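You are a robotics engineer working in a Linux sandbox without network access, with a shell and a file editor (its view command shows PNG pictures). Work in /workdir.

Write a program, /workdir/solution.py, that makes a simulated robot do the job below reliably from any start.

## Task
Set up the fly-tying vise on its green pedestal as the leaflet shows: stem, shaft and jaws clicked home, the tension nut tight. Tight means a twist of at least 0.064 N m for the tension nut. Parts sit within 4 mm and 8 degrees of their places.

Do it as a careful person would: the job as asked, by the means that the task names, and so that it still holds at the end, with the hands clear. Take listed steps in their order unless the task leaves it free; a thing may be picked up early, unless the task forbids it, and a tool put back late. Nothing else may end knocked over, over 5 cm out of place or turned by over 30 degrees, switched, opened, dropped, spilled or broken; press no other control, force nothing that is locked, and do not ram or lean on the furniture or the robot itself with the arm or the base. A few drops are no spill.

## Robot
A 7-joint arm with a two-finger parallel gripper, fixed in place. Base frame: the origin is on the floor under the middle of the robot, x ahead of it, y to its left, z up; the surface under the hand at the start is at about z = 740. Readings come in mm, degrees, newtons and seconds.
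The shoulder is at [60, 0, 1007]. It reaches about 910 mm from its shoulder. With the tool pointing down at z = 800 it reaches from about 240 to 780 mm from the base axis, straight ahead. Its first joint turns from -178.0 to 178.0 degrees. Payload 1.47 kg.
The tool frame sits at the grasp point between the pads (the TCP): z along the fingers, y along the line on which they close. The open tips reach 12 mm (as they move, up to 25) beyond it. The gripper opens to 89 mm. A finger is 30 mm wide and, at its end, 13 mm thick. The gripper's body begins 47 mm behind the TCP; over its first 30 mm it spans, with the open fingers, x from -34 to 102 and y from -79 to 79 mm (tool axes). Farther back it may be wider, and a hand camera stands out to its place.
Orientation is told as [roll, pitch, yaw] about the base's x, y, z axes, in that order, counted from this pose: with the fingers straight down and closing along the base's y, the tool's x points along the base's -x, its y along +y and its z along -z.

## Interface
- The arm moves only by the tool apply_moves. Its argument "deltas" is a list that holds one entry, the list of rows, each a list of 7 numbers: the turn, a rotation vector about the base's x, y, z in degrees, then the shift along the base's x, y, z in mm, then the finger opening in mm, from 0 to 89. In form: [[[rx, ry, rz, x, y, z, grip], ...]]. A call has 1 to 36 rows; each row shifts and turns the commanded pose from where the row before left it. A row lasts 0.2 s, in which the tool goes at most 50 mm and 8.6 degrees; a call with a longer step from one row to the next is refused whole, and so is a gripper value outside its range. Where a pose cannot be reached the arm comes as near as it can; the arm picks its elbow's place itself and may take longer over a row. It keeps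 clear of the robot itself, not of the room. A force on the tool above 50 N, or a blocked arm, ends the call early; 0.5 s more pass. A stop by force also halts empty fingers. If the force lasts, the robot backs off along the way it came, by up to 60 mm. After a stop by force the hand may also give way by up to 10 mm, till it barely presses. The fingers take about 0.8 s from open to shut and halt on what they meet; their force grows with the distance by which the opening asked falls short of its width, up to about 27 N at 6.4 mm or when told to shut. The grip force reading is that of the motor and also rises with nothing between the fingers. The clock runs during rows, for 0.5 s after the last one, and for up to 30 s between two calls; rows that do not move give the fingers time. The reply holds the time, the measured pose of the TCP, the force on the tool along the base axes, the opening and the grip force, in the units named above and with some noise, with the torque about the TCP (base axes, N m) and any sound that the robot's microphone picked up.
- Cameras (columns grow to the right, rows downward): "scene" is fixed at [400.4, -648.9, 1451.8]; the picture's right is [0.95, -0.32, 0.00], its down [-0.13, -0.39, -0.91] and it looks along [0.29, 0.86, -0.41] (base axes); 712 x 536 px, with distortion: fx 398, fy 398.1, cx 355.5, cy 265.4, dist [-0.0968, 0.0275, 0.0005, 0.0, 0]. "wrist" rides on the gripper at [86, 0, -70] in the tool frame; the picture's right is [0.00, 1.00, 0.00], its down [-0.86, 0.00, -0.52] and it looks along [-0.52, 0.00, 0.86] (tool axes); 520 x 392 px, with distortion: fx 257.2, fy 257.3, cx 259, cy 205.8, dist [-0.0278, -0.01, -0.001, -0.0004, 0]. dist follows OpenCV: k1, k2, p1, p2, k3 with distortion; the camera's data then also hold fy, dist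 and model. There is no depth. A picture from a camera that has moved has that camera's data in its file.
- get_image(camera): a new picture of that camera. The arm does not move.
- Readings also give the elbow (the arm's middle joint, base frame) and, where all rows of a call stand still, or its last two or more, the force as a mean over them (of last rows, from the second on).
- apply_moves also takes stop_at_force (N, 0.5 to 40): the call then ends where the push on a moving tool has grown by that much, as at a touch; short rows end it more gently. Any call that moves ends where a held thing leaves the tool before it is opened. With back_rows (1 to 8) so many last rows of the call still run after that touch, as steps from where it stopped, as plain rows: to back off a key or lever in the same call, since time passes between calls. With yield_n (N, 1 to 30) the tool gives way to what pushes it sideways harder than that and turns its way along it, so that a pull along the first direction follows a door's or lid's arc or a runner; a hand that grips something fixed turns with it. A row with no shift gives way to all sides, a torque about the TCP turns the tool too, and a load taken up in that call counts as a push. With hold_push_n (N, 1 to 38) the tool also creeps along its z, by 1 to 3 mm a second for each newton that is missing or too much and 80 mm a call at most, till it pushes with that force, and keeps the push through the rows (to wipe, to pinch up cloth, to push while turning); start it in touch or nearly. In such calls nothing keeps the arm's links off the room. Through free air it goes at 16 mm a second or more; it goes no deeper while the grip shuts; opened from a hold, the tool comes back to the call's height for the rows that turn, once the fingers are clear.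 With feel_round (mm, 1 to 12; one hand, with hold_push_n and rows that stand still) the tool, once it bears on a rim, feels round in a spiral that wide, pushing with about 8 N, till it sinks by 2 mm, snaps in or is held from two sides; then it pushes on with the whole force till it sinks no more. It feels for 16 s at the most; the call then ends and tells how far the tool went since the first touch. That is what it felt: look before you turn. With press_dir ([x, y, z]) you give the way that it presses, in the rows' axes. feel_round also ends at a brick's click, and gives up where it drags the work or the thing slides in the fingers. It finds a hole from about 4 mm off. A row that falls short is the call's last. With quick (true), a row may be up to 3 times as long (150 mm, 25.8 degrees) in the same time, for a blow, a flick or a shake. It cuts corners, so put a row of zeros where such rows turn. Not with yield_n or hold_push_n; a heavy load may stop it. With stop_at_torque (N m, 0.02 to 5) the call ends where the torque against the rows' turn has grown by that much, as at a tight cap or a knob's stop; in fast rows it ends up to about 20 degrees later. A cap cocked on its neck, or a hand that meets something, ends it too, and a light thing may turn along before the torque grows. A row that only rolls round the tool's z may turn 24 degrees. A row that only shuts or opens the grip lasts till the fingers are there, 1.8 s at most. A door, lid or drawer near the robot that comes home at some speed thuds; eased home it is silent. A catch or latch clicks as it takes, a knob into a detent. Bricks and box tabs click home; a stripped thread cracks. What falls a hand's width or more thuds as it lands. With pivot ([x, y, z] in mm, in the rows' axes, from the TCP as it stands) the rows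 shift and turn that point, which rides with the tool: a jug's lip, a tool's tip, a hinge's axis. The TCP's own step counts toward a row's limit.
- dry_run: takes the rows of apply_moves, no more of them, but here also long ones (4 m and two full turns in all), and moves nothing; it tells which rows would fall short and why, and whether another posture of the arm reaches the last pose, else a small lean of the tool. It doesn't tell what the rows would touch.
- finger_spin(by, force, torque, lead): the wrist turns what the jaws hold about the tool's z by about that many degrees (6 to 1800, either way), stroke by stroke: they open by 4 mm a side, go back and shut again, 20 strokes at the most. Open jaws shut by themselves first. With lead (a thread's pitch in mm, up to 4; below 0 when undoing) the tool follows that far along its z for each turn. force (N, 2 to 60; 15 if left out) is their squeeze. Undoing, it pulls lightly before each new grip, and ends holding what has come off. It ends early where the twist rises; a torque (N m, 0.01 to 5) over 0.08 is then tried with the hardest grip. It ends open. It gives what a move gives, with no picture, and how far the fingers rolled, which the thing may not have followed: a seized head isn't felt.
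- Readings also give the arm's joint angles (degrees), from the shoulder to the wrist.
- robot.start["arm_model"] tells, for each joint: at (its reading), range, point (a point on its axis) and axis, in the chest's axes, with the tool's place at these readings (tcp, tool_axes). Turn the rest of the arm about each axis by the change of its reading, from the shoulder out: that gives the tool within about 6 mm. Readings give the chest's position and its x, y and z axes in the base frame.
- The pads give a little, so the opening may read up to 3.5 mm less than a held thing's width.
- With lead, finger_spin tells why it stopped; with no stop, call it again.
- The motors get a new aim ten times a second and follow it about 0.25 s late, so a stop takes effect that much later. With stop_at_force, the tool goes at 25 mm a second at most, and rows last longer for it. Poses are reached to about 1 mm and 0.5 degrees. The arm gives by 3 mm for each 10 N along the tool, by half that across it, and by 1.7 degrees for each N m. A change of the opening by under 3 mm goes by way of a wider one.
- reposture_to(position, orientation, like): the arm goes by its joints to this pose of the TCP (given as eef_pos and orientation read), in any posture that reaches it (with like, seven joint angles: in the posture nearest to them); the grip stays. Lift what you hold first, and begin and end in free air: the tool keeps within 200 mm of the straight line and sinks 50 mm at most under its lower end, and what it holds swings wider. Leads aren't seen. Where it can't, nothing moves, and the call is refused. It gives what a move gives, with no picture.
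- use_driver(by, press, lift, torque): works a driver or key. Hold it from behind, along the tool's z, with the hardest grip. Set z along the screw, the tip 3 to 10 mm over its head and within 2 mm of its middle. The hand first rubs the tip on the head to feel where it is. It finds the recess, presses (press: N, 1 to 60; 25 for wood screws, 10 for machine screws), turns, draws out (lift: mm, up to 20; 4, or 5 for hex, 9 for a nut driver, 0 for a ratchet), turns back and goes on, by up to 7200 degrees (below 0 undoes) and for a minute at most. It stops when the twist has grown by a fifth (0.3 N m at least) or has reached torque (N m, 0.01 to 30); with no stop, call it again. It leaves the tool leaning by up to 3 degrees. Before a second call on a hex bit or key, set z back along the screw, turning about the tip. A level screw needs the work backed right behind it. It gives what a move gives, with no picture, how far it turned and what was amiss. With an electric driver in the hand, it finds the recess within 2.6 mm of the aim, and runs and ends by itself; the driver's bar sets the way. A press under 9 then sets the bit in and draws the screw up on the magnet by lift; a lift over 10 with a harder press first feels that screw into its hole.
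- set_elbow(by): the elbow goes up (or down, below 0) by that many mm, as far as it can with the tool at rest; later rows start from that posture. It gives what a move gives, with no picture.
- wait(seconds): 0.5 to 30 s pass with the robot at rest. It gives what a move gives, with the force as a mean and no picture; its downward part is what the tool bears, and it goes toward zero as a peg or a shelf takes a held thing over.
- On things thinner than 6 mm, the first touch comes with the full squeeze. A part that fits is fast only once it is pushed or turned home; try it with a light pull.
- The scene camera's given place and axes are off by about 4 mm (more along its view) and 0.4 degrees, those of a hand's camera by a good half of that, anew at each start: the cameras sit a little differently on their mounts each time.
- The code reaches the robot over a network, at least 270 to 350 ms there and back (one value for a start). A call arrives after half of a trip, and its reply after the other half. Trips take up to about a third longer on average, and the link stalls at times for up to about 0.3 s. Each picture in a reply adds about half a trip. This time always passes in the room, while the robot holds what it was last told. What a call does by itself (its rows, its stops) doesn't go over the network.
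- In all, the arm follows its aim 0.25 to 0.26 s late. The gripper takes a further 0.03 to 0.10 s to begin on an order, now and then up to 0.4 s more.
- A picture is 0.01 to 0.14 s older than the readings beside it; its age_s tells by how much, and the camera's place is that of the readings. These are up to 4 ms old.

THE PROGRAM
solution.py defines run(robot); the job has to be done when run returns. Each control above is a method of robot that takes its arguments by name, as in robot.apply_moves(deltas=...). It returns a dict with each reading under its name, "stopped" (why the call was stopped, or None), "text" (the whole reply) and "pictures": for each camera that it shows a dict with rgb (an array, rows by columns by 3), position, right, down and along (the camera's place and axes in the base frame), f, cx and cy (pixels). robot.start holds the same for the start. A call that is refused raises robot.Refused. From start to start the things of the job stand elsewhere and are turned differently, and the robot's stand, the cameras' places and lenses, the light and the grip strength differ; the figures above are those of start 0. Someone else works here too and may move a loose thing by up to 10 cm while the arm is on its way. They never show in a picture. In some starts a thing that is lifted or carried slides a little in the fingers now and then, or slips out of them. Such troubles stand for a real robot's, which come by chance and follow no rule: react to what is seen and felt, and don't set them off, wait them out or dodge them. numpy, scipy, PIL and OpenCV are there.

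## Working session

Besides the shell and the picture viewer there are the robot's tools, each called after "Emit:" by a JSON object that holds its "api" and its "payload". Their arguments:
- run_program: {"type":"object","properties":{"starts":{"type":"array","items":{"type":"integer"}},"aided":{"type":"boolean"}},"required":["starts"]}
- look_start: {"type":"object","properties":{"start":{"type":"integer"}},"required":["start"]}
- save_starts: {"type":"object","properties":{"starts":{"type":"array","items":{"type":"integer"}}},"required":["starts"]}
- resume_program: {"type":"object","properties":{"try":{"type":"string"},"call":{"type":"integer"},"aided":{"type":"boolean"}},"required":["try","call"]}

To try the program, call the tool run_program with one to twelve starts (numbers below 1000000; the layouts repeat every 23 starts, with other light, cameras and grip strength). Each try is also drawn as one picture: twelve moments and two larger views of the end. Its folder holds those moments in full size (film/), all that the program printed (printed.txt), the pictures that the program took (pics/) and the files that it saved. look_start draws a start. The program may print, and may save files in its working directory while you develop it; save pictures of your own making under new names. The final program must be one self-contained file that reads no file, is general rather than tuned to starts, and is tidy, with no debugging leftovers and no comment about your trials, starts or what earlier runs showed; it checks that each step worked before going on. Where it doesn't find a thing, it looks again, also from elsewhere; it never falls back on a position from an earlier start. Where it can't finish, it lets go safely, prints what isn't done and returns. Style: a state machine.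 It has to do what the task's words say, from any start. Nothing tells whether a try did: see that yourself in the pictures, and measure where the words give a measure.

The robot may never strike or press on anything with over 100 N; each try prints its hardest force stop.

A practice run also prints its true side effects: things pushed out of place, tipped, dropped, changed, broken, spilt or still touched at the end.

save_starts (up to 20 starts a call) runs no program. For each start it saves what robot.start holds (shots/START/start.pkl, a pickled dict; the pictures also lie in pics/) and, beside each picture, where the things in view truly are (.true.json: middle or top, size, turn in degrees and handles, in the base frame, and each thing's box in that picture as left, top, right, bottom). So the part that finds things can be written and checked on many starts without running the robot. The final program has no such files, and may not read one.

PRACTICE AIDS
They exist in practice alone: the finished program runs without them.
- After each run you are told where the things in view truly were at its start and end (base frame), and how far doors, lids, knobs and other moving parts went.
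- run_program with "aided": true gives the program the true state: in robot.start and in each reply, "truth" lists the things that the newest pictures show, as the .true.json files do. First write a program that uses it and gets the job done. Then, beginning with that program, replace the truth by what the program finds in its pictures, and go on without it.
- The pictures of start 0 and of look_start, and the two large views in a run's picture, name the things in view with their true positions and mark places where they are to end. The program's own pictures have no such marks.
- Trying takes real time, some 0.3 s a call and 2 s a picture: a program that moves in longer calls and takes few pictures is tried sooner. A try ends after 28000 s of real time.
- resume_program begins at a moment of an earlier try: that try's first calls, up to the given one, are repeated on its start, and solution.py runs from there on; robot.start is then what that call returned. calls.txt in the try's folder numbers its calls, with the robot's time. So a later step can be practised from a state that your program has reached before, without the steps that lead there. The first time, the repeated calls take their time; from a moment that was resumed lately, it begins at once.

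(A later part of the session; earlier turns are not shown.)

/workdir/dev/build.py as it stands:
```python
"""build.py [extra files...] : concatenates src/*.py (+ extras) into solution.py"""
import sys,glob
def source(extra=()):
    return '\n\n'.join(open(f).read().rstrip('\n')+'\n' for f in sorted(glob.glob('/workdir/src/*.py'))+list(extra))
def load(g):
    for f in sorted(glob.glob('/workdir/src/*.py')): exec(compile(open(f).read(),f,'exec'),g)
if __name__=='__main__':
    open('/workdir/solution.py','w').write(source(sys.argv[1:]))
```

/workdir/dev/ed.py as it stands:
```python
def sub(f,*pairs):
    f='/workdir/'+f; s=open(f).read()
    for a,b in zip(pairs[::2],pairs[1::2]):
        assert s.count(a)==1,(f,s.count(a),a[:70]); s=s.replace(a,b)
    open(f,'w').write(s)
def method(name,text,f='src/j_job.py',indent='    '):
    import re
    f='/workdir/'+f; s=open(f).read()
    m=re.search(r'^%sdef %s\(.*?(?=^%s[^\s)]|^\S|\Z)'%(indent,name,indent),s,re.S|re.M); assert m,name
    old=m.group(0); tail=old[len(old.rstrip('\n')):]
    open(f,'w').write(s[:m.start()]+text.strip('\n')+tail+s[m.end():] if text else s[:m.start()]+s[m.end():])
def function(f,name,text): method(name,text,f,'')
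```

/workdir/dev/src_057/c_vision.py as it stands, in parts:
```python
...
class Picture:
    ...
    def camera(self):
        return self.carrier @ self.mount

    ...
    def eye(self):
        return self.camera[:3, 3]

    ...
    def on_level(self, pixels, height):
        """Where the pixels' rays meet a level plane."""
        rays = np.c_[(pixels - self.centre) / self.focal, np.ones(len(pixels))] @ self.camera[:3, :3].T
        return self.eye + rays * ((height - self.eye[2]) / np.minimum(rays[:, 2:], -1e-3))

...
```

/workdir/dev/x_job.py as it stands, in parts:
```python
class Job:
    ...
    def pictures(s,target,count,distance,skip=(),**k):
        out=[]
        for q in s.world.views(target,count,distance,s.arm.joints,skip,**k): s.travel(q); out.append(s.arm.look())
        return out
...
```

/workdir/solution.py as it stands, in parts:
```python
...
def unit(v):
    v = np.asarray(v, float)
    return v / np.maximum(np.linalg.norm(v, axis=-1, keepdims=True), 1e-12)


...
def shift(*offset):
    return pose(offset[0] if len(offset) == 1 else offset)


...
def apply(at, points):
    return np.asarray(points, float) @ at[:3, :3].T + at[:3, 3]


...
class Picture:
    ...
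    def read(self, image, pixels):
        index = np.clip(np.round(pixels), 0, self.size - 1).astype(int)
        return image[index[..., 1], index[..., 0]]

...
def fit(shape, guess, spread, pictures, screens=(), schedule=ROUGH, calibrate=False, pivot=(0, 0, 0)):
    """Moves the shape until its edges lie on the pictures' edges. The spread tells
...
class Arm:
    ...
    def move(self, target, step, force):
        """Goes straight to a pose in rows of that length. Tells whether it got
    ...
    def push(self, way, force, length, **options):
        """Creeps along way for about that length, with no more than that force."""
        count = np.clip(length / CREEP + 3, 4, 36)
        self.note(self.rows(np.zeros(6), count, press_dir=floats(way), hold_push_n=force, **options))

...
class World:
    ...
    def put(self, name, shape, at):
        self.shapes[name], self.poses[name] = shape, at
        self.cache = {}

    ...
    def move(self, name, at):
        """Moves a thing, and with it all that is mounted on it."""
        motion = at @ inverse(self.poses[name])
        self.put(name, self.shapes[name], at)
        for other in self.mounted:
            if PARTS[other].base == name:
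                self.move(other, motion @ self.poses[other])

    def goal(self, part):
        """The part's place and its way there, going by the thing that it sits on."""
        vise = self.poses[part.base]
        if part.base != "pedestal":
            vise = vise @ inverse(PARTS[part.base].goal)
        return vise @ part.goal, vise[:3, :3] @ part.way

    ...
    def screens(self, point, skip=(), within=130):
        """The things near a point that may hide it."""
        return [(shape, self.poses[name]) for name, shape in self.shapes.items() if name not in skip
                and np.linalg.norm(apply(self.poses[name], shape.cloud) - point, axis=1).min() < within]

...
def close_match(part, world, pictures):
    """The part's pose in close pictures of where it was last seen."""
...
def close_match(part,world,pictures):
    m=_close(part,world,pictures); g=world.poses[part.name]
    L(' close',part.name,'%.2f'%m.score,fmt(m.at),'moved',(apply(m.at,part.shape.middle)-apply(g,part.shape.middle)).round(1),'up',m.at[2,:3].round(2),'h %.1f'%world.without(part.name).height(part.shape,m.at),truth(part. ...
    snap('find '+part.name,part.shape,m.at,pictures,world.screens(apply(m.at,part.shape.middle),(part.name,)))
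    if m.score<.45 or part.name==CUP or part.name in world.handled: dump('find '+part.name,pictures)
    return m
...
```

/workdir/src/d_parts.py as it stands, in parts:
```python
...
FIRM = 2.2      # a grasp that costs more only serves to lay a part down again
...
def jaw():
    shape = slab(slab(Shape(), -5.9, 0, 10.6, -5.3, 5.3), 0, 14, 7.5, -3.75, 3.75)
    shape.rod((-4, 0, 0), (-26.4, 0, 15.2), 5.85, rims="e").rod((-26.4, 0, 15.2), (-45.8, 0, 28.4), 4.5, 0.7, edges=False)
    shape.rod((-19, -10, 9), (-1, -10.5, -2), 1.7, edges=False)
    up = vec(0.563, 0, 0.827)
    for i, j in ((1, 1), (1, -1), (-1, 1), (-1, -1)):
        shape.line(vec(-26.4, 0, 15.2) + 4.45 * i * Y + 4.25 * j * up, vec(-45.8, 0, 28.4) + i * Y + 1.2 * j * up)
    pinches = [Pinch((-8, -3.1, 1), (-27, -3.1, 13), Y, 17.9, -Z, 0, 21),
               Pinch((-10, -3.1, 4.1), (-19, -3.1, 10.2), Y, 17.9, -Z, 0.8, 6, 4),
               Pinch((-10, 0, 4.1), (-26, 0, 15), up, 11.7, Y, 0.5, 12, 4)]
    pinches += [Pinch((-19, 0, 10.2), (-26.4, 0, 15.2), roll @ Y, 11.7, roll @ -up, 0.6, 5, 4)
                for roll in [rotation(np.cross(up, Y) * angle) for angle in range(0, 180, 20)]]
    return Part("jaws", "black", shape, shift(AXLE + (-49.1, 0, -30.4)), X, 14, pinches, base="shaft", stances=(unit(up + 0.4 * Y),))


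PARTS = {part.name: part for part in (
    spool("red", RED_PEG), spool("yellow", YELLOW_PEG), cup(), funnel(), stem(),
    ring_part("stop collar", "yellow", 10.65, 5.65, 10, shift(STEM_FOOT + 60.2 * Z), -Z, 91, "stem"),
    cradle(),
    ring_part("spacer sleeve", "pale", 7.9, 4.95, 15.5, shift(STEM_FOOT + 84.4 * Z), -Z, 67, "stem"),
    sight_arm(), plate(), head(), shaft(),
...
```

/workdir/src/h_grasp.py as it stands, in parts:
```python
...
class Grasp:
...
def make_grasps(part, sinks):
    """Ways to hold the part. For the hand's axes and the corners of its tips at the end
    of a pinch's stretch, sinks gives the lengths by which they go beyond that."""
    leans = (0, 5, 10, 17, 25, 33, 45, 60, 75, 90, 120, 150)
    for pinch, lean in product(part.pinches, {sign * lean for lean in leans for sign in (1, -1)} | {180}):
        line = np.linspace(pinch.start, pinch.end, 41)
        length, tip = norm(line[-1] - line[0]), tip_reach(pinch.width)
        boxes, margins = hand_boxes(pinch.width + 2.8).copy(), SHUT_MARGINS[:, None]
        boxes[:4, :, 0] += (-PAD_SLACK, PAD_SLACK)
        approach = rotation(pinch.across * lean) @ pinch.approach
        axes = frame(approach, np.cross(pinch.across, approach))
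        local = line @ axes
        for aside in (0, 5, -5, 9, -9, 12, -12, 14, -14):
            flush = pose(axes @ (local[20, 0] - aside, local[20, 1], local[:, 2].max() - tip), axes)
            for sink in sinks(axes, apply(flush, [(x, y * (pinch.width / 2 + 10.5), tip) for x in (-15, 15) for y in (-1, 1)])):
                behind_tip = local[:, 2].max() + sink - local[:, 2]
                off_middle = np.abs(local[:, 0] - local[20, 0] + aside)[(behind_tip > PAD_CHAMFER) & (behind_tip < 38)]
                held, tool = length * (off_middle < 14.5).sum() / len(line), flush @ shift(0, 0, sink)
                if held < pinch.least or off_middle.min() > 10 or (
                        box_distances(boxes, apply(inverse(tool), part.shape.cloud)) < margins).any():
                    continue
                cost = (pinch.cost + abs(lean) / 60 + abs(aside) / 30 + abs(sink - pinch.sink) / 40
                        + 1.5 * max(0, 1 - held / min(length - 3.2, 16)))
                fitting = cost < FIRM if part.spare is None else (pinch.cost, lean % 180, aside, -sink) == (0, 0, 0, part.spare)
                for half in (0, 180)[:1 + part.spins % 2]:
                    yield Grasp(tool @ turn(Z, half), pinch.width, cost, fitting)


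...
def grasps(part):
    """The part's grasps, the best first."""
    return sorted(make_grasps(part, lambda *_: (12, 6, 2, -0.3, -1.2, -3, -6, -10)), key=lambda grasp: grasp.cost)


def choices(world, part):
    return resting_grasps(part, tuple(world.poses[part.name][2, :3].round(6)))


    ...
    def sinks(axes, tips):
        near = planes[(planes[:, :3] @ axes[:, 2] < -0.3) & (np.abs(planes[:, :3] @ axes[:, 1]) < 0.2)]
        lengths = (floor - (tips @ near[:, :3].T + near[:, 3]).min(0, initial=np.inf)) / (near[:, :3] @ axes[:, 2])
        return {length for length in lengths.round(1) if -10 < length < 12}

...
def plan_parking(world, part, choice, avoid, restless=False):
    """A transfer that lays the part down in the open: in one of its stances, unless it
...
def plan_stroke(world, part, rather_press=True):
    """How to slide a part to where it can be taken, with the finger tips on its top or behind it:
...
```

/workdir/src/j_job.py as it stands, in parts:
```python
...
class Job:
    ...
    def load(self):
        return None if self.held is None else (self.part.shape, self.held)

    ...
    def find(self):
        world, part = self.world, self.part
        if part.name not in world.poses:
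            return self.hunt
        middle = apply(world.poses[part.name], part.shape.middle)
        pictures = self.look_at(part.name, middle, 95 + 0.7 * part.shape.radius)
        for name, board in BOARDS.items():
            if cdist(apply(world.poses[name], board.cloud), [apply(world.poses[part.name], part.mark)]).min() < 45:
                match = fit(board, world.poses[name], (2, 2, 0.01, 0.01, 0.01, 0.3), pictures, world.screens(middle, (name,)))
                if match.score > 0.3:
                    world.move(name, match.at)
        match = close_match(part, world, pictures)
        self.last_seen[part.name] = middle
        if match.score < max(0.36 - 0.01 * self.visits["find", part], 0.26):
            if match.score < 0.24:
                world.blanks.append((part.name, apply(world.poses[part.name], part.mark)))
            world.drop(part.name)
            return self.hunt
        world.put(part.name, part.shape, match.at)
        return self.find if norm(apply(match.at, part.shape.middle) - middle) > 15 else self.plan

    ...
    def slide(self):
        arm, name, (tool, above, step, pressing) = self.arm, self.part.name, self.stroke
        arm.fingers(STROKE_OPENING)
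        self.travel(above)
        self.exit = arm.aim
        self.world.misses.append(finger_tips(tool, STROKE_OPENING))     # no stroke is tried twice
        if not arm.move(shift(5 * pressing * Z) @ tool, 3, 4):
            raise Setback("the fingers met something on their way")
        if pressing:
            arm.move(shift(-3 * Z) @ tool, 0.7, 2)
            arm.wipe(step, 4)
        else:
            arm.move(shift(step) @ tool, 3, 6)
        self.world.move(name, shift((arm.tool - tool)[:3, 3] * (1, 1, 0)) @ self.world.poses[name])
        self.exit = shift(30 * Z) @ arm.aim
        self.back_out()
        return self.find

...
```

```bash
cd /workdir; cat src/c_vision.py src/g_find.py
```

```text
# ---------------------------------------------------------------------------
# Pictures, and fitting a shape's edges to them.
# ---------------------------------------------------------------------------


class Picture:
    """A picture freed of distortion. Its camera sits at carrier @ mount; the
    mount is shared between pictures, so that calibrating it improves all."""

    def __init__(self, shot, carrier=None, mount=None, opening=None):
        self.focal = vec(shot["f"], shot.get("fy", shot["f"]))
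        self.centre = vec(shot["cx"], shot["cy"])
        matrix = np.array([[self.focal[0], 0, shot["cx"]], [0, self.focal[1], shot["cy"]], [0, 0, 1]])
        self.size = vec(*shot["rgb"].shape[1::-1])
        maps = cv2.initUndistortRectifyMap(matrix, np.array(shot.get("dist", np.zeros(5)), float), None, matrix,
                                           shot["rgb"].shape[1::-1], cv2.CV_32FC1)
        self.rgb = cv2.remap(np.ascontiguousarray(shot["rgb"]), *maps, cv2.INTER_CUBIC,
                             borderMode=cv2.BORDER_REPLICATE)
        if carrier is None:
            carrier, mount = pose(shot["position"], frame(shot["along"], vec(*shot["right"]))), np.eye(4)
        self.carrier, self.mount, self.opening = carrier, mount, opening
        self.maps = {}

    @property
    def camera(self):
        return self.carrier @ self.mount

    @property
    def eye(self):
        return self.camera[:3, 3]

    @cached_property
    def tones(self):
        """Colours on a scale that gives dark edges their due."""
        return cv2.GaussianBlur(np.sqrt(self.rgb.astype(np.float32) + 4) * 16, (0, 0), 0.6)

    @cached_property
    def logs(self):
        return np.log(cv2.GaussianBlur(self.rgb.astype(np.float32), (0, 0), 1.0) + 6)

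    @cached_property
    def clear(self):
        """The pixels that the fingers leave free."""
        mask = np.zeros(self.rgb.shape[:2], np.uint8)
        mask[4:-4, 4:-4] = 1
        if self.opening is not None:
            for corners in box_corners(hand_boxes(self.opening)[:7]):
                corners[:, 2] = np.maximum(corners[:, 2], -55)
                pixels = self.project(apply(self.carrier, corners))[0]
                cv2.fillConvexPoly(mask, cv2.convexHull(np.round(pixels).astype(np.int32)), 0)
        return cv2.erode(mask, np.ones((5, 5), np.uint8)).astype(bool)

    def edge_map(self, slack):
        """For each pixel and each of eight directions, from 0 to 255: is there
        an edge with that normal within so many pixels?"""
        if slack not in self.maps:
            dx, dy = (cv2.Sobel(self.tones, cv2.CV_32F, k, 1 - k, scale=1 / 8) for k in (1, 0))
            xx, yy, xy = (dx * dx).sum(2), (dy * dy).sum(2), (dx * dy).sum(2)
            power, normal = np.hypot(xx - yy, 2 * xy), np.arctan2(2 * xy, xx - yy)
            strength = 255 * power / (power + 50 + 0.5 * cv2.dilate(power, np.ones((3, 3)))) * 1.5
            disc = cv2.getStructuringElement(cv2.MORPH_ELLIPSE, (2 * slack + 1, 2 * slack + 1))
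            layers = [strength * np.maximum(np.cos(normal - k * np.pi / 4), 0) ** 2 for k in range(8)]
            layers = [cv2.GaussianBlur(cv2.dilate(layer, disc), (0, 0), 0.3 + slack / 3) for layer in layers]
            self.maps[slack] = np.dstack(layers).astype(np.uint8)
        return self.maps[slack]

    def project(self, points):
        """Pixels of the points, and their depths."""
        camera = self.camera
        local = (points - camera[:3, 3]) @ camera[:3, :3]
        return local[..., :2] / np.maximum(local[..., 2:], 1) * self.focal + self.centre, local[..., 2]

    def on_level(self, pixels, height):
        """Where the pixels' rays meet a level plane."""
        rays = np.c_[(pixels - self.centre) / self.focal, np.ones(len(pixels))] @ self.camera[:3, :3].T
        return self.eye + rays * ((height - self.eye[2]) / np.minimum(rays[:, 2:], -1e-3))

    def read(self, image, pixels):
        index = np.clip(np.round(pixels), 0, self.size - 1).astype(int)
        return image[index[..., 1], index[..., 0]]

    def shows(self, points):
        pixels, depth = self.project(points)
        return self.read(self.clear, pixels) & (depth > 20)

    def peaks(self, pixels, normals, reach):
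        """Offsets and weights of the picture's edges along each normal."""
        steps = np.arange(-reach - 1, reach + 1.01, 0.5)
        tangents = np.c_[-normals[:, 1], normals[:, 0]]
        profile = 0
        for aside in (-1, 0, 1):
            places = ((pixels + aside * tangents)[:, None] + steps[:, None] * normals[:, None]).astype(np.float32)
            profile = profile + cv2.remap(self.tones, places, None, cv2.INTER_CUBIC,
                                          borderMode=cv2.BORDER_REPLICATE) / 3
        slope = np.linalg.norm(profile[:, 2:] - profile[:, :-2], axis=2)
        before, here, after = slope[:, :-2], slope[:, 1:-1], slope[:, 2:]
        is_peak = (here > before) & (here >= after)
        offsets = steps[2:-2] + 0.25 * (before - after) / np.minimum(before - 2 * here + after, -1e-6)
        weights = here ** 2 / (here ** 2 + 100) * (0.3 + 0.7 * here / (here.max(1, keepdims=True) + 1e-6))
        return offsets * is_peak, weights * is_peak


ROUGH = ((9, 3.5), (7, 2.5), (5, 1.7), (4, 1.1), (3, 0.8))
FINE = ROUGH[2:]


def visible_edges(shape, at, picture, screens=()):
    """The shape's edge points that the picture shows, with their pixels and
    their normals in the picture. Screens are (shape, pose) pairs in the way."""
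    eye = apply(inverse(at), picture.eye)
    points, tangents, exists = shape.edges(eye)
    points, tangents = points[exists], tangents[exists]
    placed = apply(at, points)
    pixels, depth = picture.project(placed)
    along = picture.project(placed + 0.1 * tangents @ at[:3, :3].T)[0] - pixels
    keep = picture.shows(placed) & (np.linalg.norm(along, axis=1) * depth > 0.025 * picture.focal[0])
    keep[keep] = ~shape.hides(points[keep], eye)
    for other, other_at in screens:
        back = inverse(other_at)
        keep[keep] = ~other.hides(apply(back, placed[keep]), apply(back, picture.eye), -0.4)
    along = unit(along[keep])
    return placed[keep], pixels[keep], np.c_[-along[:, 1], along[:, 0]]


@dataclass
class Match:
    at: np.ndarray
    score: float
    evidence: list      # for each picture: edge points, normals, and how well each agrees

    @property
    def support(self):
        """The edges that show, less those that should and do not."""
        return sum((agreement - 0.3).sum() for *_, agreement in self.evidence)

    def own_score(self, rivals):
        """The score without the edges that other things account for."""
        total, count = 0.0, 5
        for picture, points, normals, agreement in self.evidence:
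            pixels, depth = picture.project(points)
            own = np.ones(len(points), bool)
            for shape, at in rivals:
                _, theirs, their_normals = visible_edges(shape, at, picture)
                close = cdist(pixels, theirs) < np.maximum(1.3 * picture.focal[0] / depth, 2.0)[:, None]
                own &= ~(close & (np.abs(normals @ their_normals.T) > 0.8)).any(1)
            total, count = total + agreement[own].sum(), count + len(points)
        return total / count


def fit(shape, guess, spread, pictures, screens=(), schedule=ROUGH, calibrate=False, pivot=(0, 0, 0)):
    """Moves the shape until its edges lie on the pictures' edges. The spread tells
    how far it may be from the guess: three shifts, and three turns about its pivot.
    With calibrate, the camera's mount on the hand is corrected as well."""
    at = guess.copy()
    limits = np.r_[spread, (2, 2, 3, 0.3, 0.3, 0.3) if calibrate else [1e-4] * 6, [0.25] * 3 * len(pictures)]
    total = np.zeros(len(limits))
    for reach, sigma in schedule:
        rows, offsets, weights, shown = [], [], [], []
        for k, picture in enumerate(pictures):
            points, pixels, normals = visible_edges(shape, at, picture, screens)
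            if len(points) < 4:
                continue
            axes, depth = picture.camera[:3, :3], picture.project(points)[1]
            pull = np.c_[normals * picture.focal, -(normals * (pixels - picture.centre)).sum(1)] / depth[:, None]
            pull = pull @ axes.T
            row = np.zeros((len(points), len(limits)))
            row[:, :6] = np.c_[pull, np.radians(np.cross(points - apply(at, pivot), pull))]
            row[:, 6:12] = -np.c_[pull @ axes, np.radians(np.cross(points - picture.eye, pull)) @ axes]
            row[:, 12 + 3 * k:15 + 3 * k] = -pull
            slack = row[:, 12:] @ total[12:]
            offset, weight = picture.peaks(pixels + slack[:, None] * normals, normals, reach)
            rows.append(row), offsets.append(offset), weights.append(weight), shown.append((picture, points, normals))
        if not rows:
            return Match(guess, 0.0, [])
        rows, offsets, weights = np.vstack(rows), np.vstack(offsets), np.vstack(weights)
        stiffness, change = 6 * sigma ** 2 / limits ** 2, np.zeros(len(limits))
        for _ in range(8):
            belief = weights * np.exp(-0.5 * ((offsets - (rows @ change)[:, None]) / sigma) ** 2)
            belief /= belief.sum(1, keepdims=True) + 0.1
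            change = np.linalg.solve(rows.T @ (rows * belief.sum(1)[:, None]) + np.diag(stiffness),
                                     rows.T @ (belief * offsets).sum(1) - stiffness * total)
        total += change
        at = shift(change[:3]) @ turn(change[3:6], norm(change[3:6]), apply(at, pivot)) @ at
        if calibrate:
            pictures[0].mount[:] = pictures[0].mount @ pose(change[6:9], rotation(change[9:12]))
    agreement = (weights * np.exp(-0.5 * ((offsets - (rows @ change)[:, None]) / 0.8) ** 2)).max(1)
    shares = np.split(agreement, np.cumsum([len(points) for _, points, _ in shown]))
    return Match(at, agreement.sum() / (len(agreement) + 5), [(*each, share) for each, share in zip(shown, shares)])


def rate(shape, poses, pictures, slack):
    """How well the shape's edges agree with the pictures in each of the poses,
    if they may be off by the slack."""
    total, count = np.zeros(len(poses)), np.full(len(poses), 0.3)
    middles = poses[:, :3, :3] @ shape.middle + poses[:, :3, 3]
    for picture in pictures:
        distances = np.linalg.norm(middles - picture.eye, axis=1)
        chosen = np.flatnonzero(picture.shows(middles) & (distances < 480))
        if not len(chosen):
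            continue
        edges = picture.edge_map(int(np.clip(round(slack * picture.focal[0] / distances[chosen].mean()), 0, 6)))
        for some in np.array_split(chosen, len(chosen) // 1000 + 1):
            local = (inverse(picture.camera) @ poses[some]).astype(np.float32)
            axes = local[:, :3, :3]
            sights = np.einsum("nij,ni->nj", poses[some, :3, :3], picture.eye - middles[some]).astype(np.float32)
            outlines = shape.outlines[(sights @ SIGHTS.T).argmax(1)]
            points, tangents = axes @ outlines[:, :3] + local[:, :3, 3:], axes @ outlines[:, 3:]
            rays = points[:, :2] / np.maximum(points[:, 2:], 1)
            along = tangents[:, :2] - rays * tangents[:, 2:]
            normal = (np.arctan2(along[:, 0], -along[:, 1]) * np.float32(8 / np.pi) + np.float32(8.5)).astype(int) & 7
            column, row = (np.clip(rays[:, k] * float(picture.focal[k]) + float(picture.centre[k] + 0.5), 0,
                                   float(picture.size[k] - 1)).astype(int) for k in (0, 1))
            seen, weight = picture.clear[row, column], np.minimum(1, 300 / distances[some]) ** 2
            total[some] += weight * (edges[row, column, normal] * seen).mean(1) / 255
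            count[some] += weight * seen.mean(1)
    return total / count


def polish(shape, at, spread, pictures, slacks=(3, 2, 2, 1, 1)):
    """The best rated pose near a guess, and its rating."""
    for k, slack in enumerate(slacks):
        poses = wobbled(at, vec(*spread) * 0.65 ** k, 250, shape.middle)
        ratings = rate(shape, poses, pictures, slack)
        at = poses[ratings.argmax()]
    return at, ratings.max()


def grid(reach, step):
    line = np.arange(-int(reach / step), int(reach / step) + 1) * float(step)
    return np.stack(np.meshgrid(line, line, [0]), -1).reshape(-1, 3)


def scattered(poses, offsets):
    """Each of the poses shifted by each of the offsets."""
    result = np.repeat(np.array(poses)[:, None], len(offsets), 1)
    result[..., :3, 3] += offsets
    return result.reshape(-1, 4, 4)


def search(shape, guess, reach, turns, pictures, step=2.0):
    """The best level shift within reach, with the best of the turns."""
    poses = scattered([turn(Z, angle, guess[:3, 3]) @ guess for angle in turns], grid(reach, step))
    return poses[rate(shape, poses, pictures, step / 2).argmax()]


class Imprint:
    """The edges of a held part, just where one picture shows them."""

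    def __init__(self, shape, at, picture):
        self.points, pixels, self.normals = visible_edges(shape, at, picture)
        offsets, weights = picture.peaks(pixels, self.normals, 4)
        best = (weights * np.exp(-0.5 * (offsets / 2.5) ** 2)).argmax(1)[:, None]
        self.shifts = np.take_along_axis(offsets, best, 1) * self.normals
        self.weights = np.take_along_axis(weights, best, 1)

    def agreement(self, motion, picture):
        """The share of the edges that another picture shows where this motion takes them."""
        points = apply(motion, self.points)
        offsets, weights = picture.peaks(picture.project(points)[0] + self.shifts, self.normals, 2)
        found = (np.minimum(weights, self.weights) * np.exp(-0.5 * (offsets / 0.8) ** 2)).max(1)
        return found @ picture.shows(points) / self.weights.sum()
# ---------------------------------------------------------------------------
# Finding things in pictures.
# ---------------------------------------------------------------------------

CELL = 4.0
CELL_LINE = np.arange(-960, 961, CELL)
CELLS = np.stack(np.meshgrid(CELL_LINE + SHOULDER[0], CELL_LINE, [TABLE]), -1)[:, :, 0]
GREEN, BLUE, BRIGHT = np.float32([[-0.6, 1, -0.4], [-1, 0, 1], [0.3, 0.5, 0.2]])
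COLOURS = {"red": lambda colours: colours @ GREEN < -0.25,
           "yellow": lambda colours: colours @ GREEN > 0.12,
           "blue": lambda colours: (colours @ (BLUE - 2 * GREEN) > 0.25) & (colours @ BLUE > 0.05)
           & (colours @ BRIGHT > -0.7),
           "pale": lambda colours: (colours @ BRIGHT > 0.05) & (np.abs(colours @ BLUE + 0.52) < 0.38),
           "black": lambda colours: colours @ BRIGHT < -0.8,
           "any": lambda colours: colours @ BRIGHT < np.inf}


def plan_view(pictures, within):
    """The pictures' colours laid out on the table's level, and where they reach."""
    points = CELLS + 5 * Z
    total, weights = np.zeros(CELLS.shape), np.zeros(CELLS.shape[:2])
    for picture in pictures:
        near = np.linalg.norm(points - picture.eye, axis=2) < within
        near[near] = picture.shows(points[near])
        weight = (300 / np.linalg.norm(points[near] - picture.eye, axis=1)) ** 6
        total[near] += picture.read(picture.logs, picture.project(points[near])[0]) * weight[:, None]
        weights[near] += weight
    return total / np.maximum(weights, 1e-9)[..., None], weights > 0


def rectangles(view, size, yaws, count=1):
    """Where the view is high on a rectangle and low round it: contrasts and poses."""
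    reach = int(norm(size) / 2 / CELL) + 8
    offsets = np.stack(np.meshgrid(*[np.arange(-reach, reach + 1) * CELL] * 2), -1)
    maps = []
    for yaw in yaws:
        outside = (np.abs(offsets @ rotation(Z * yaw)[:2, :2]) - vec(*size) / 2).max(2)
        inner, rim = (outside < 0) * (1.0 + 2 * (outside > -20)), (outside > 0) & (outside < 20)
        maps.append(cv2.filter2D(np.float32(view), -1, np.float32(inner / inner.sum() - rim / rim.sum()),
                                 borderType=cv2.BORDER_CONSTANT))
    best, found = np.max(maps, 0), []
    for _ in range(count):
        cell = np.unravel_index(best.argmax(), best.shape)
        found.append((best[cell], pose(CELLS[cell], rotation(Z * yaws[np.argmax([each[cell] for each in maps])]))))
        best[np.linalg.norm(CELLS - CELLS[cell], axis=2) < min(size)] = -9
    return found


class Overview:
    """What pictures from above show of the table. Colours are taken relative to
    the table's own blue, which frees them of the light's."""

    def __init__(self, pictures, within=600):
        self.pictures = pictures
        colours, self.seen = plan_view(pictures, within)
        blue = colours @ BLUE
        self.cloth = np.median(colours[self.seen & (blue > np.percentile(blue[self.seen], 85) - 0.15)], 0)
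        green, blue, bright = ((colours - self.cloth) @ measure for measure in (GREEN, BLUE, BRIGHT))
        self.bare = self.seen & (np.abs(blue) < 0.22) & (np.abs(bright) < 0.4)
        wide = cv2.morphologyEx(np.uint8(self.bare), cv2.MORPH_OPEN, np.ones((4, 4)))
        self.top = cv2.fillConvexPoly(wide * 0, cv2.convexHull(cv2.findNonZero(wide)), 1).astype(bool)
        self.green = self.top & (green > 0.045) & (blue > -0.85) & (blue < -0.2)
        self.wood = self.top & self.seen & (blue < -0.85)
        self.white = self.seen & (bright > 0.25) & (blue > -0.8)

    def green_patch(self):
        return rectangles(self.green, PEDESTAL_SIZE[:2], range(0, 180, 5))[0]

    def pedestal(self):
        _, at = self.green_patch()
        guesses = [search(PEDESTAL, at @ turn(Z, half), 10, range(-6, 7, 2), self.pictures) for half in (0, 180)]
        return best_fit(PEDESTAL, guesses, FLAT, self.pictures)

    def boards(self):
        """The better way to give the two squares of wood to the two boards."""
        squares = [at for _, at in rectangles(self.wood, (BOARD_SIDE, BOARD_SIDE), range(0, 90, 3), 2)]
        matches = [[best_fit(shape, [at @ shift(BOARD_TOP * Z) @ turn(Z, angle) for angle in (0, 90, 180, 270)],
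                             FLAT, self.pictures) for at in squares] for shape in BOARDS.values()]
        pairs = (matches[0][0], matches[1][1]), (matches[0][1], matches[1][0])
        return dict(zip(BOARDS, max(pairs, key=lambda pair: pair[0].score + pair[1].score)))

    def leaflet(self, ahead):
        """The leaflet's pose, if it shows; it faces the robot from about that bearing."""
        view = self.white * 1.0 - self.bare
        contrast, at = rectangles(view, (420, 40), ahead - 90 + np.arange(-40, 41, 2))[0]
        return at @ shift(0, -20, 0) if contrast > 0.4 else None


FLAT = (5, 5, 0.01, 0.01, 0.01, 3)


def best_fit(shape, guesses, spread, pictures, screens=()):
    return max((fit(shape, guess, spread, pictures, screens) for guess in guesses), key=lambda match: match.score)


def nearest(pictures, point, most=5):
    return sorted((picture for picture in pictures if picture.shows(point[None])[0]),
                  key=lambda picture: norm(picture.eye - point))[:most]


def mean_reading(pictures, points, reading):
    """The mean over the pictures of reading(picture, pixels, pixels per mm) at each point."""
    total, count = np.zeros(len(points)), np.full(len(points), 1e-3)
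    for picture in pictures:
        distances = np.linalg.norm(points - picture.eye, axis=1)
        shown = picture.shows(points) & (distances < 480)
        if shown.any():
            scale = picture.focal[0] / np.median(distances[shown])
            total[shown] += reading(picture, picture.project(points[shown])[0], scale)
            count[shown] += 1
    return total / count


def busy(pictures, points):
    """Whether edges run more than one way near each point."""
    def crossing(picture, pixels, scale):
        edges = picture.read(picture.edge_map(int(np.clip(9 * scale, 4, 16))), pixels)
        return np.minimum(edges[:, :4], edges[:, 4:]).mean(1) / 255
    return mean_reading(pictures, points, crossing) > 0.15


def coloured(pictures, points, colour, cloth):
    """Whether the colour shows near each point."""
    def share(picture, pixels, scale):
        return picture.read(cv2.blur(np.float32(COLOURS[colour](picture.logs - cloth)), [int(30 * scale)] * 2), pixels)
    return mean_reading(pictures, points, share) > 0.018


def resting_poses(part, ups):
    """Poses of the part on the level z = 0, with its mark over the origin."""
    poses, cloud = [], part.shape.cloud
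    for up in ups:
        at = pose(axes=frame(up).T)
        at = shift(-apply(at, part.mark) * (1, 1, 0) - apply(at, cloud)[:, 2].min() * Z) @ at
        reach = np.linalg.norm(apply(at, cloud)[:, :2], axis=1).max()
        count = 1 if part.spins > 4 and abs(up[2]) > 0.99 else int(np.clip(reach, 18, 90))
        poses += [turn(Z, 360 * k / count) @ at for k in range(count)]
    return poses


def candidates(part, ups, spots, pictures, most=6):
    """The best matches of the part, resting at any of the spots."""
    shape, rests = part.shape, resting_poses(part, ups)
    large = shape.radius > 30
    poses = scattered(rests, spots[(np.round(spots[:, :2] / CELL) % 2 == 0).all(1)] if large else spots)
    ratings = rate(shape, poses, pictures, 4 if large else 2)
    middles, polished = poses[:, :3, :3] @ shape.middle + poses[:, :3, 3], []
    while len(polished) < 3 * most and len(poses) and ratings.max() > 0.15:
        k = ratings.argmax()
        polished.append(polish(shape, poses[k], (3, 3, 3, 7, 7, 4) if large else (2, 2, 3, 10, 10, 10), pictures))
        alike = np.abs(poses[:, :3, 2] @ poses[k, :3, 2]) > 0.7
        ratings[(np.linalg.norm(middles - middles[k], axis=1) < 12) & alike] = 0
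    polished.sort(key=lambda pair: -pair[1])
    return [fit(shape, at, (3, 3, 3, 6, 6, 6), nearest(pictures, apply(at, shape.middle)), schedule=FINE)
            for at, _ in polished[:most]]


def find_parts(names, pictures, world, cells, any_way_up):
    """Looks for parts that are not in the world, and puts those found into it."""
    if "leaflet" in world.poses:
        across, back = apply(inverse(world.poses["leaflet"]), cells)[:, :2].T
        cells = cells[(back < -5) | (np.abs(across) > 215 + 0.8 * back)]
    spots = np.c_[cells[:, :2], world.level(cells)]
    spots = spots[KDTree(world.cloud(("pedestal", *BOARDS))).query(spots + 6 * Z)[0] > 7]
    busy_spots, queue = spots[busy(pictures, spots + 6 * Z)], []
    for name in names:
        part = PARTS[name]
        ups = part.ups if any_way_up or part.spins > 4 else [Z]
        likely = spots if name == PLATE else busy_spots     # the plate is blank at its mark
        likely = likely[coloured(pictures, likely + 12 * Z, part.colour, world.cloth)]
        for match in candidates(part, ups, likely, pictures):
            mark = apply(match.at, part.mark)
            if (-5 < world.height(part.shape, match.at) < 11
                    and coloured(pictures, mark[None], part.colour, world.cloth)[0]
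                    and not any(other == name and norm(mark - spot) < 10 for other, spot in world.blanks)):
                queue.append((match.score, name, match))
    while queue:
        queue.sort(key=lambda entry: entry[0] + 0.2 * (PARTS[entry[1]].shape.radius > 30))
        score, name, match = queue.pop()
        if name not in world.poses and score > 0.3:
            shape = PARTS[name].shape
            own = match.own_score(world.screens(apply(match.at, shape.middle), within=shape.radius + 20))
            if own < score:
                queue.append((own, name, match))
            else:
                world.put(name, shape, match.at)


def take_stock(world, pictures, calibrate):
    """Puts into the world what pictures of the whole table show."""
    view = Overview(pictures)
    if "pedestal" not in world.poses:
        world.put("pedestal", PEDESTAL, view.pedestal().at)
    elif fit(PEDESTAL, world.poses["pedestal"], FLAT, pictures, world.screens(world.poses["pedestal"][:3, 3])
             ).score < 0.3 < (match := view.pedestal()).score:
        world.move("pedestal", match.at)
    for name, match in view.boards().items():
        world.put(name, BOARDS[name], match.at)
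    for name in ("pedestal", *BOARDS) if calibrate else ():
        shape = world.shapes[name]
        world.put(name, shape, fit(shape, world.poses[name], FLAT, pictures, schedule=FINE, calibrate=True).at)
    outline = max(cv2.findContours(np.uint8(view.top), cv2.RETR_EXTERNAL, cv2.CHAIN_APPROX_NONE)[0], key=len)[:, 0]
    world.border, world.cloth, world.floor = CELLS[outline[:, 1], outline[:, 0]], view.cloth, TABLE
    leaflet = view.leaflet(bearing(world.poses["pedestal"][:3, 3] - SHOULDER))
    if leaflet is not None:
        world.put("leaflet", LEAFLET, leaflet)
    wanted = [name for name, part in PARTS.items() if name not in world.mounted
              and not (name in world.poses and world.height(part.shape, world.poses[name]) > 30)]
    for name in wanted:
        world.drop(name)
    for name in filter(HOLDERS.get, wanted):
        shape, seat = PARTS[name].shape, world.poses[HOLDERS[name][0]] @ HOLDERS[name][1]
        match = fit(shape, seat, (2, 2, 0.5, 1, 1, 1), nearest(pictures, apply(seat, shape.middle)), schedule=FINE)
        if match.score > 0.25 and name not in world.handled:
            world.put(name, shape, match.at)
    for any_way_up in (False, True):
        find_parts([name for name in wanted if name not in world.poses and (any_way_up or name not in world.handled)],
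                   pictures, world, CELLS[view.top & view.seen], any_way_up)


def laid_flat(part, match, world, pictures, screens):
    """The match of a small part that stands about level, made exactly so if that fits as well."""
    shape, at = part.shape, match.at
    if shape.radius > 40 or abs(at[2, 2]) < 0.985:
        return match
    middle = apply(at, shape.middle)
    axes = frame(Z * at[2, 2], at[:3, 0])
    level = pose(middle - axes @ shape.middle, axes)
    height = world.height(shape, level)
    rests = abs(height) < 2.5
    flat = fit(shape, shift(-height * rests * Z) @ level, (2, 2, 0.01 if rests else 2, 0.01, 0.01, 3), pictures,
               screens, FINE)
    return flat if flat.score > match.score - 0.04 else match


def by_mouth(at, pictures, screens=()):
    """Of the cup's pose and that pose upside down, the one that has its mouth where the pictures do."""
    shape, mouth = PARTS[CUP].shape, Shape(1).circle(CUP_HEIGHT * Z, Z, CUP_BORE)
    mouth.solids = shape.solids
    return max((at, at @ turn(X, 180, shape.middle)),
               key=lambda each: fit(mouth, each, [0.1] * 6, pictures, screens, FINE[-1:]).support)


def close_match(part, world, pictures):
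    """The part's pose in close pictures of where it was last seen."""
    shape, guess, others = part.shape, world.poses[part.name], world.without(part.name)
    screens = others.screens(apply(guess, shape.middle), within=shape.radius + 90)
    spread = (2, 2, 1, 1.5, 1.5, 2) if world.in_holder(part.name) else (3, 3, 3, 5, 5, 5)
    guesses = [guess, polish(shape, guess, (4, 4, 3, 6, 6, 5), pictures)[0]]
    match = best_fit(shape, guesses, spread, pictures, screens)
    if match.score < 0.5:
        cells = CELLS[np.linalg.norm((CELLS - apply(guess, part.mark))[..., :2], axis=2) < 22]
        found = candidates(part, part.ups, np.c_[cells[:, :2], world.level(cells)], pictures, 3)
        match = max([match] + [fit(shape, each.at, spread, pictures, screens, FINE) for each in found],
                    key=lambda each: each.score)
    if part.name == CUP:
        match.at = by_mouth(match.at, pictures, screens)
    match = laid_flat(part, match, world, pictures, screens)
    if -5 < (height := world.height(shape, match.at)) < 0:
        match.at = shift(-height * Z) @ match.at
    if part.spins > 4 and abs(match.at[2, 2]) < 0.9999:
        match.at = pose(match.at[:3, 3], frame(match.at[:3, 2], Z))
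    match.score = match.own_score(screens) - 0.2 * (height <= -5)      # nothing lies sunk in what bears it
    return match
```

```bash
cd /workdir; python - <<'E'
p='src/a_geom.py'; s=open(p).read()
doc='''"""Sets up the fly-tying vise on its pedestal, in the leaflet's order.

The hand's camera surveys the table, and models of the things are fitted to the
edges in its pictures. Each part is measured from close by, taken, watched for
slips, put on under force control and checked in its place before the next one.
"""

'''
if not s.startswith('"""'): open(p,'w').write(doc+s)
E
cd dev; python build.py; cp -r ../src src_058; cd ..; python - <<'E'
import ast,builtins,symtable,re
s=open('/workdir/solution.py').read()
g={}; exec(compile(s,'solution.py','exec'),g)
def walk(t):
    for y in t.get_symbols():
        if y.is_global() and y.is_referenced() and y.get_name() not in g and not hasattr(builtins,y.get_name()): print('undefined',y.get_name(),t.get_name())
    for c in t.get_children(): walk(c)
walk(symtable.symtable(s,'s','exec'))
tree=ast.parse(s)
words=re.findall(r'\w+',s)
from collections import Counter
c=Counter(words)
for n in ast.walk(tree):
    if isinstance(n,(ast.FunctionDef,ast.ClassDef)) and c[n.name]<2 and not n.name.startswith('__'): print('unused',n.name)
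for k in g:
    if c[k]==1: print('unused global',k)
print(len(s.splitlines()),max(map(len,s.splitlines())),[w for w in ('open(','truth','pickle','imwrite','exec(') if w in s])
E
df -h /workdir | tail -1; du -sh runs
```

```text
undefined part top
undefined name top
undefined angle top
undefined way top
undefined handle top
undefined step top
unused on_level
2798 133 []
/dev/vda        252G  6.6G   75G   9% /
5.1G	runs
```

```bash
cd /workdir; python - <<'E'
exec(open('/workdir/dev/ed.py').read())
sub('src/c_vision.py','''    def on_level(self, pixels, height):
        """Where the pixels' rays meet a level plane."""
        rays = np.c_[(pixels - self.centre) / self.focal, np.ones(len(pixels))] @ self.camera[:3, :3].T
        return self.eye + rays * ((height - self.eye[2]) / np.minimum(rays[:, 2:], -1e-3))

''','')
E
awk 'length>125{print FILENAME": "FNR": "length}' src/*.py; python --version
```

```text
src/d_parts.py: 212: 133
src/h_grasp.py: 39: 128
src/h_grasp.py: 48: 128
src/j_job.py: 363: 126
Python 3.13.15
```

```bash
cd /workdir; python - <<'E'
exec(open('/workdir/dev/ed.py').read())
sub('src/d_parts.py','''X, 14, pinches, base="shaft", stances=(unit(up + 0.4 * Y),))''','''X, 14, pinches, base="shaft",
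                stances=(unit(up + 0.4 * Y),))''')
sub('src/h_grasp.py','''            for sink in sinks(axes, apply(flush, [(x, y * (pinch.width / 2 + 10.5), tip) for x in (-15, 15) for y in (-1, 1)])):
''','''            tips = apply(flush, [(x, y * (pinch.width / 2 + 10.5), tip) for x in (-15, 15) for y in (-1, 1)])
            for sink in sinks(axes, tips):
''','''                fitting = cost < FIRM if part.spare is None else (pinch.cost, lean % 180, aside, -sink) == (0, 0, 0, part.spare)
''','''                on_axis = (pinch.cost, lean % 180, aside, -sink) == (0, 0, 0, part.spare)
                fitting = cost < FIRM if part.spare is None else on_axis
''')
sub('src/j_job.py','''                match = fit(board, world.poses[name], (2, 2, 0.01, 0.01, 0.01, 0.3), pictures, world.screens(middle, (name,)))
''','''                screens = world.screens(middle, (name,))
                match = fit(board, world.poses[name], (2, 2, 0.01, 0.01, 0.01, 0.3), pictures, screens)
''')
E
cd dev; python build.py; rm -rf src_058; cp -r ../src src_058; cat > /tmp/t4.py <<'E'
exec(open('q.py').read())
import time
print({n:(len(grasps(p)),sum(g.fitting for g in grasps(p))) for n,p in PARTS.items()})
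J,P,_=load(sorted(glob.glob('/workdir/runs/057_start235/p13[6-8]*find_jaws*'))[-1]); w=J.world; part=PARTS['jaws']
m=close_match(part,w,P); w.put('jaws',part.shape,m.at); print(m.score)
for r in (True,False):
    t=time.time(); s=plan_stroke(w,part,r); print(r,s and (s[2].round(),s[3]),time.time()-t)
J,P,_=load(sorted(glob.glob('/workdir/runs/057_start239/p*find_jaws*'))[-3]); w=J.world
m=close_match(part,w,P); w.put('jaws',part.shape,m.at); print(m.score,m.at[2,:3])
for r in (False,True):
    t=time.time(); T=plan_parking(w,part,choices(w,part),[w.poses['pedestal']],r); print(r,T and (T.goal[2,:3].round(2),T.short),time.time()-t)
E
OMP_NUM_THREADS=1 python /tmp/t4.py; tail -5 ../solution.py
```

```text
{'red spool': (2088, np.int64(963)), 'yellow spool': (2088, np.int64(963)), 'stacker cup': (2006, np.int64(878)), 'stacker funnel': (2167, np.int64(669)), 'stem': (8799, np.int64(7782)), 'stop collar': (1630, np.int64(602)), 'bobbin cradle': (8506, np.int64(3682)), 'spacer sleeve': (1832, np.int64(735)), 'sight arm': (8138, np.int64(3650)), 'sight plate': (2178, np.int64(1313)), 'head': (3142, np.int64(1312)), 'shaft': (7626, np.int64(5340)), 'washer': (1304, 2), 'crank': (4088, np.int64(1000)), 'tension nut': (1630, 2), 'jaws': (6540, np.int64(4608))}
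0.580732349689067
True (array([ 30., -18.,   0.]), True) 2.4801089763641357
False (array([ 30., -18.,   0.]), True) 2.521606206893921
0.4799866892058572 [0.59 0.01 0.81]
False (array([0.52, 0.37, 0.77]), np.float64(6.0)) 0.5803201198577881
True (array([0.87, 0.37, 0.31]), np.float64(0.0)) 0.3110346794128418
        return None


def run(robot):
    Job(robot).run()
```

```bash
cd /workdir; python - <<'E'
exec(open('/workdir/dev/ed.py').read())
sub('src/j_job.py','''            arm.move(shift(-3 * Z) @ tool, 0.7, 2)
            arm.wipe''','''            if arm.move(shift(-3 * Z) @ tool, 0.7, 2):
                arm.push(-Z, 2, 8)
            arm.wipe''')
E
cd dev; python build.py; rm -rf src_058; cp -r ../src src_058; cp ../solution.py sol_058.py; python -c "import ast;ast.parse(open('/workdir/solution.py').read())"; md5sum ../solution.py
```

```text
bce98d7eb90e19a355d762a0d6a17506  ../solution.py
```

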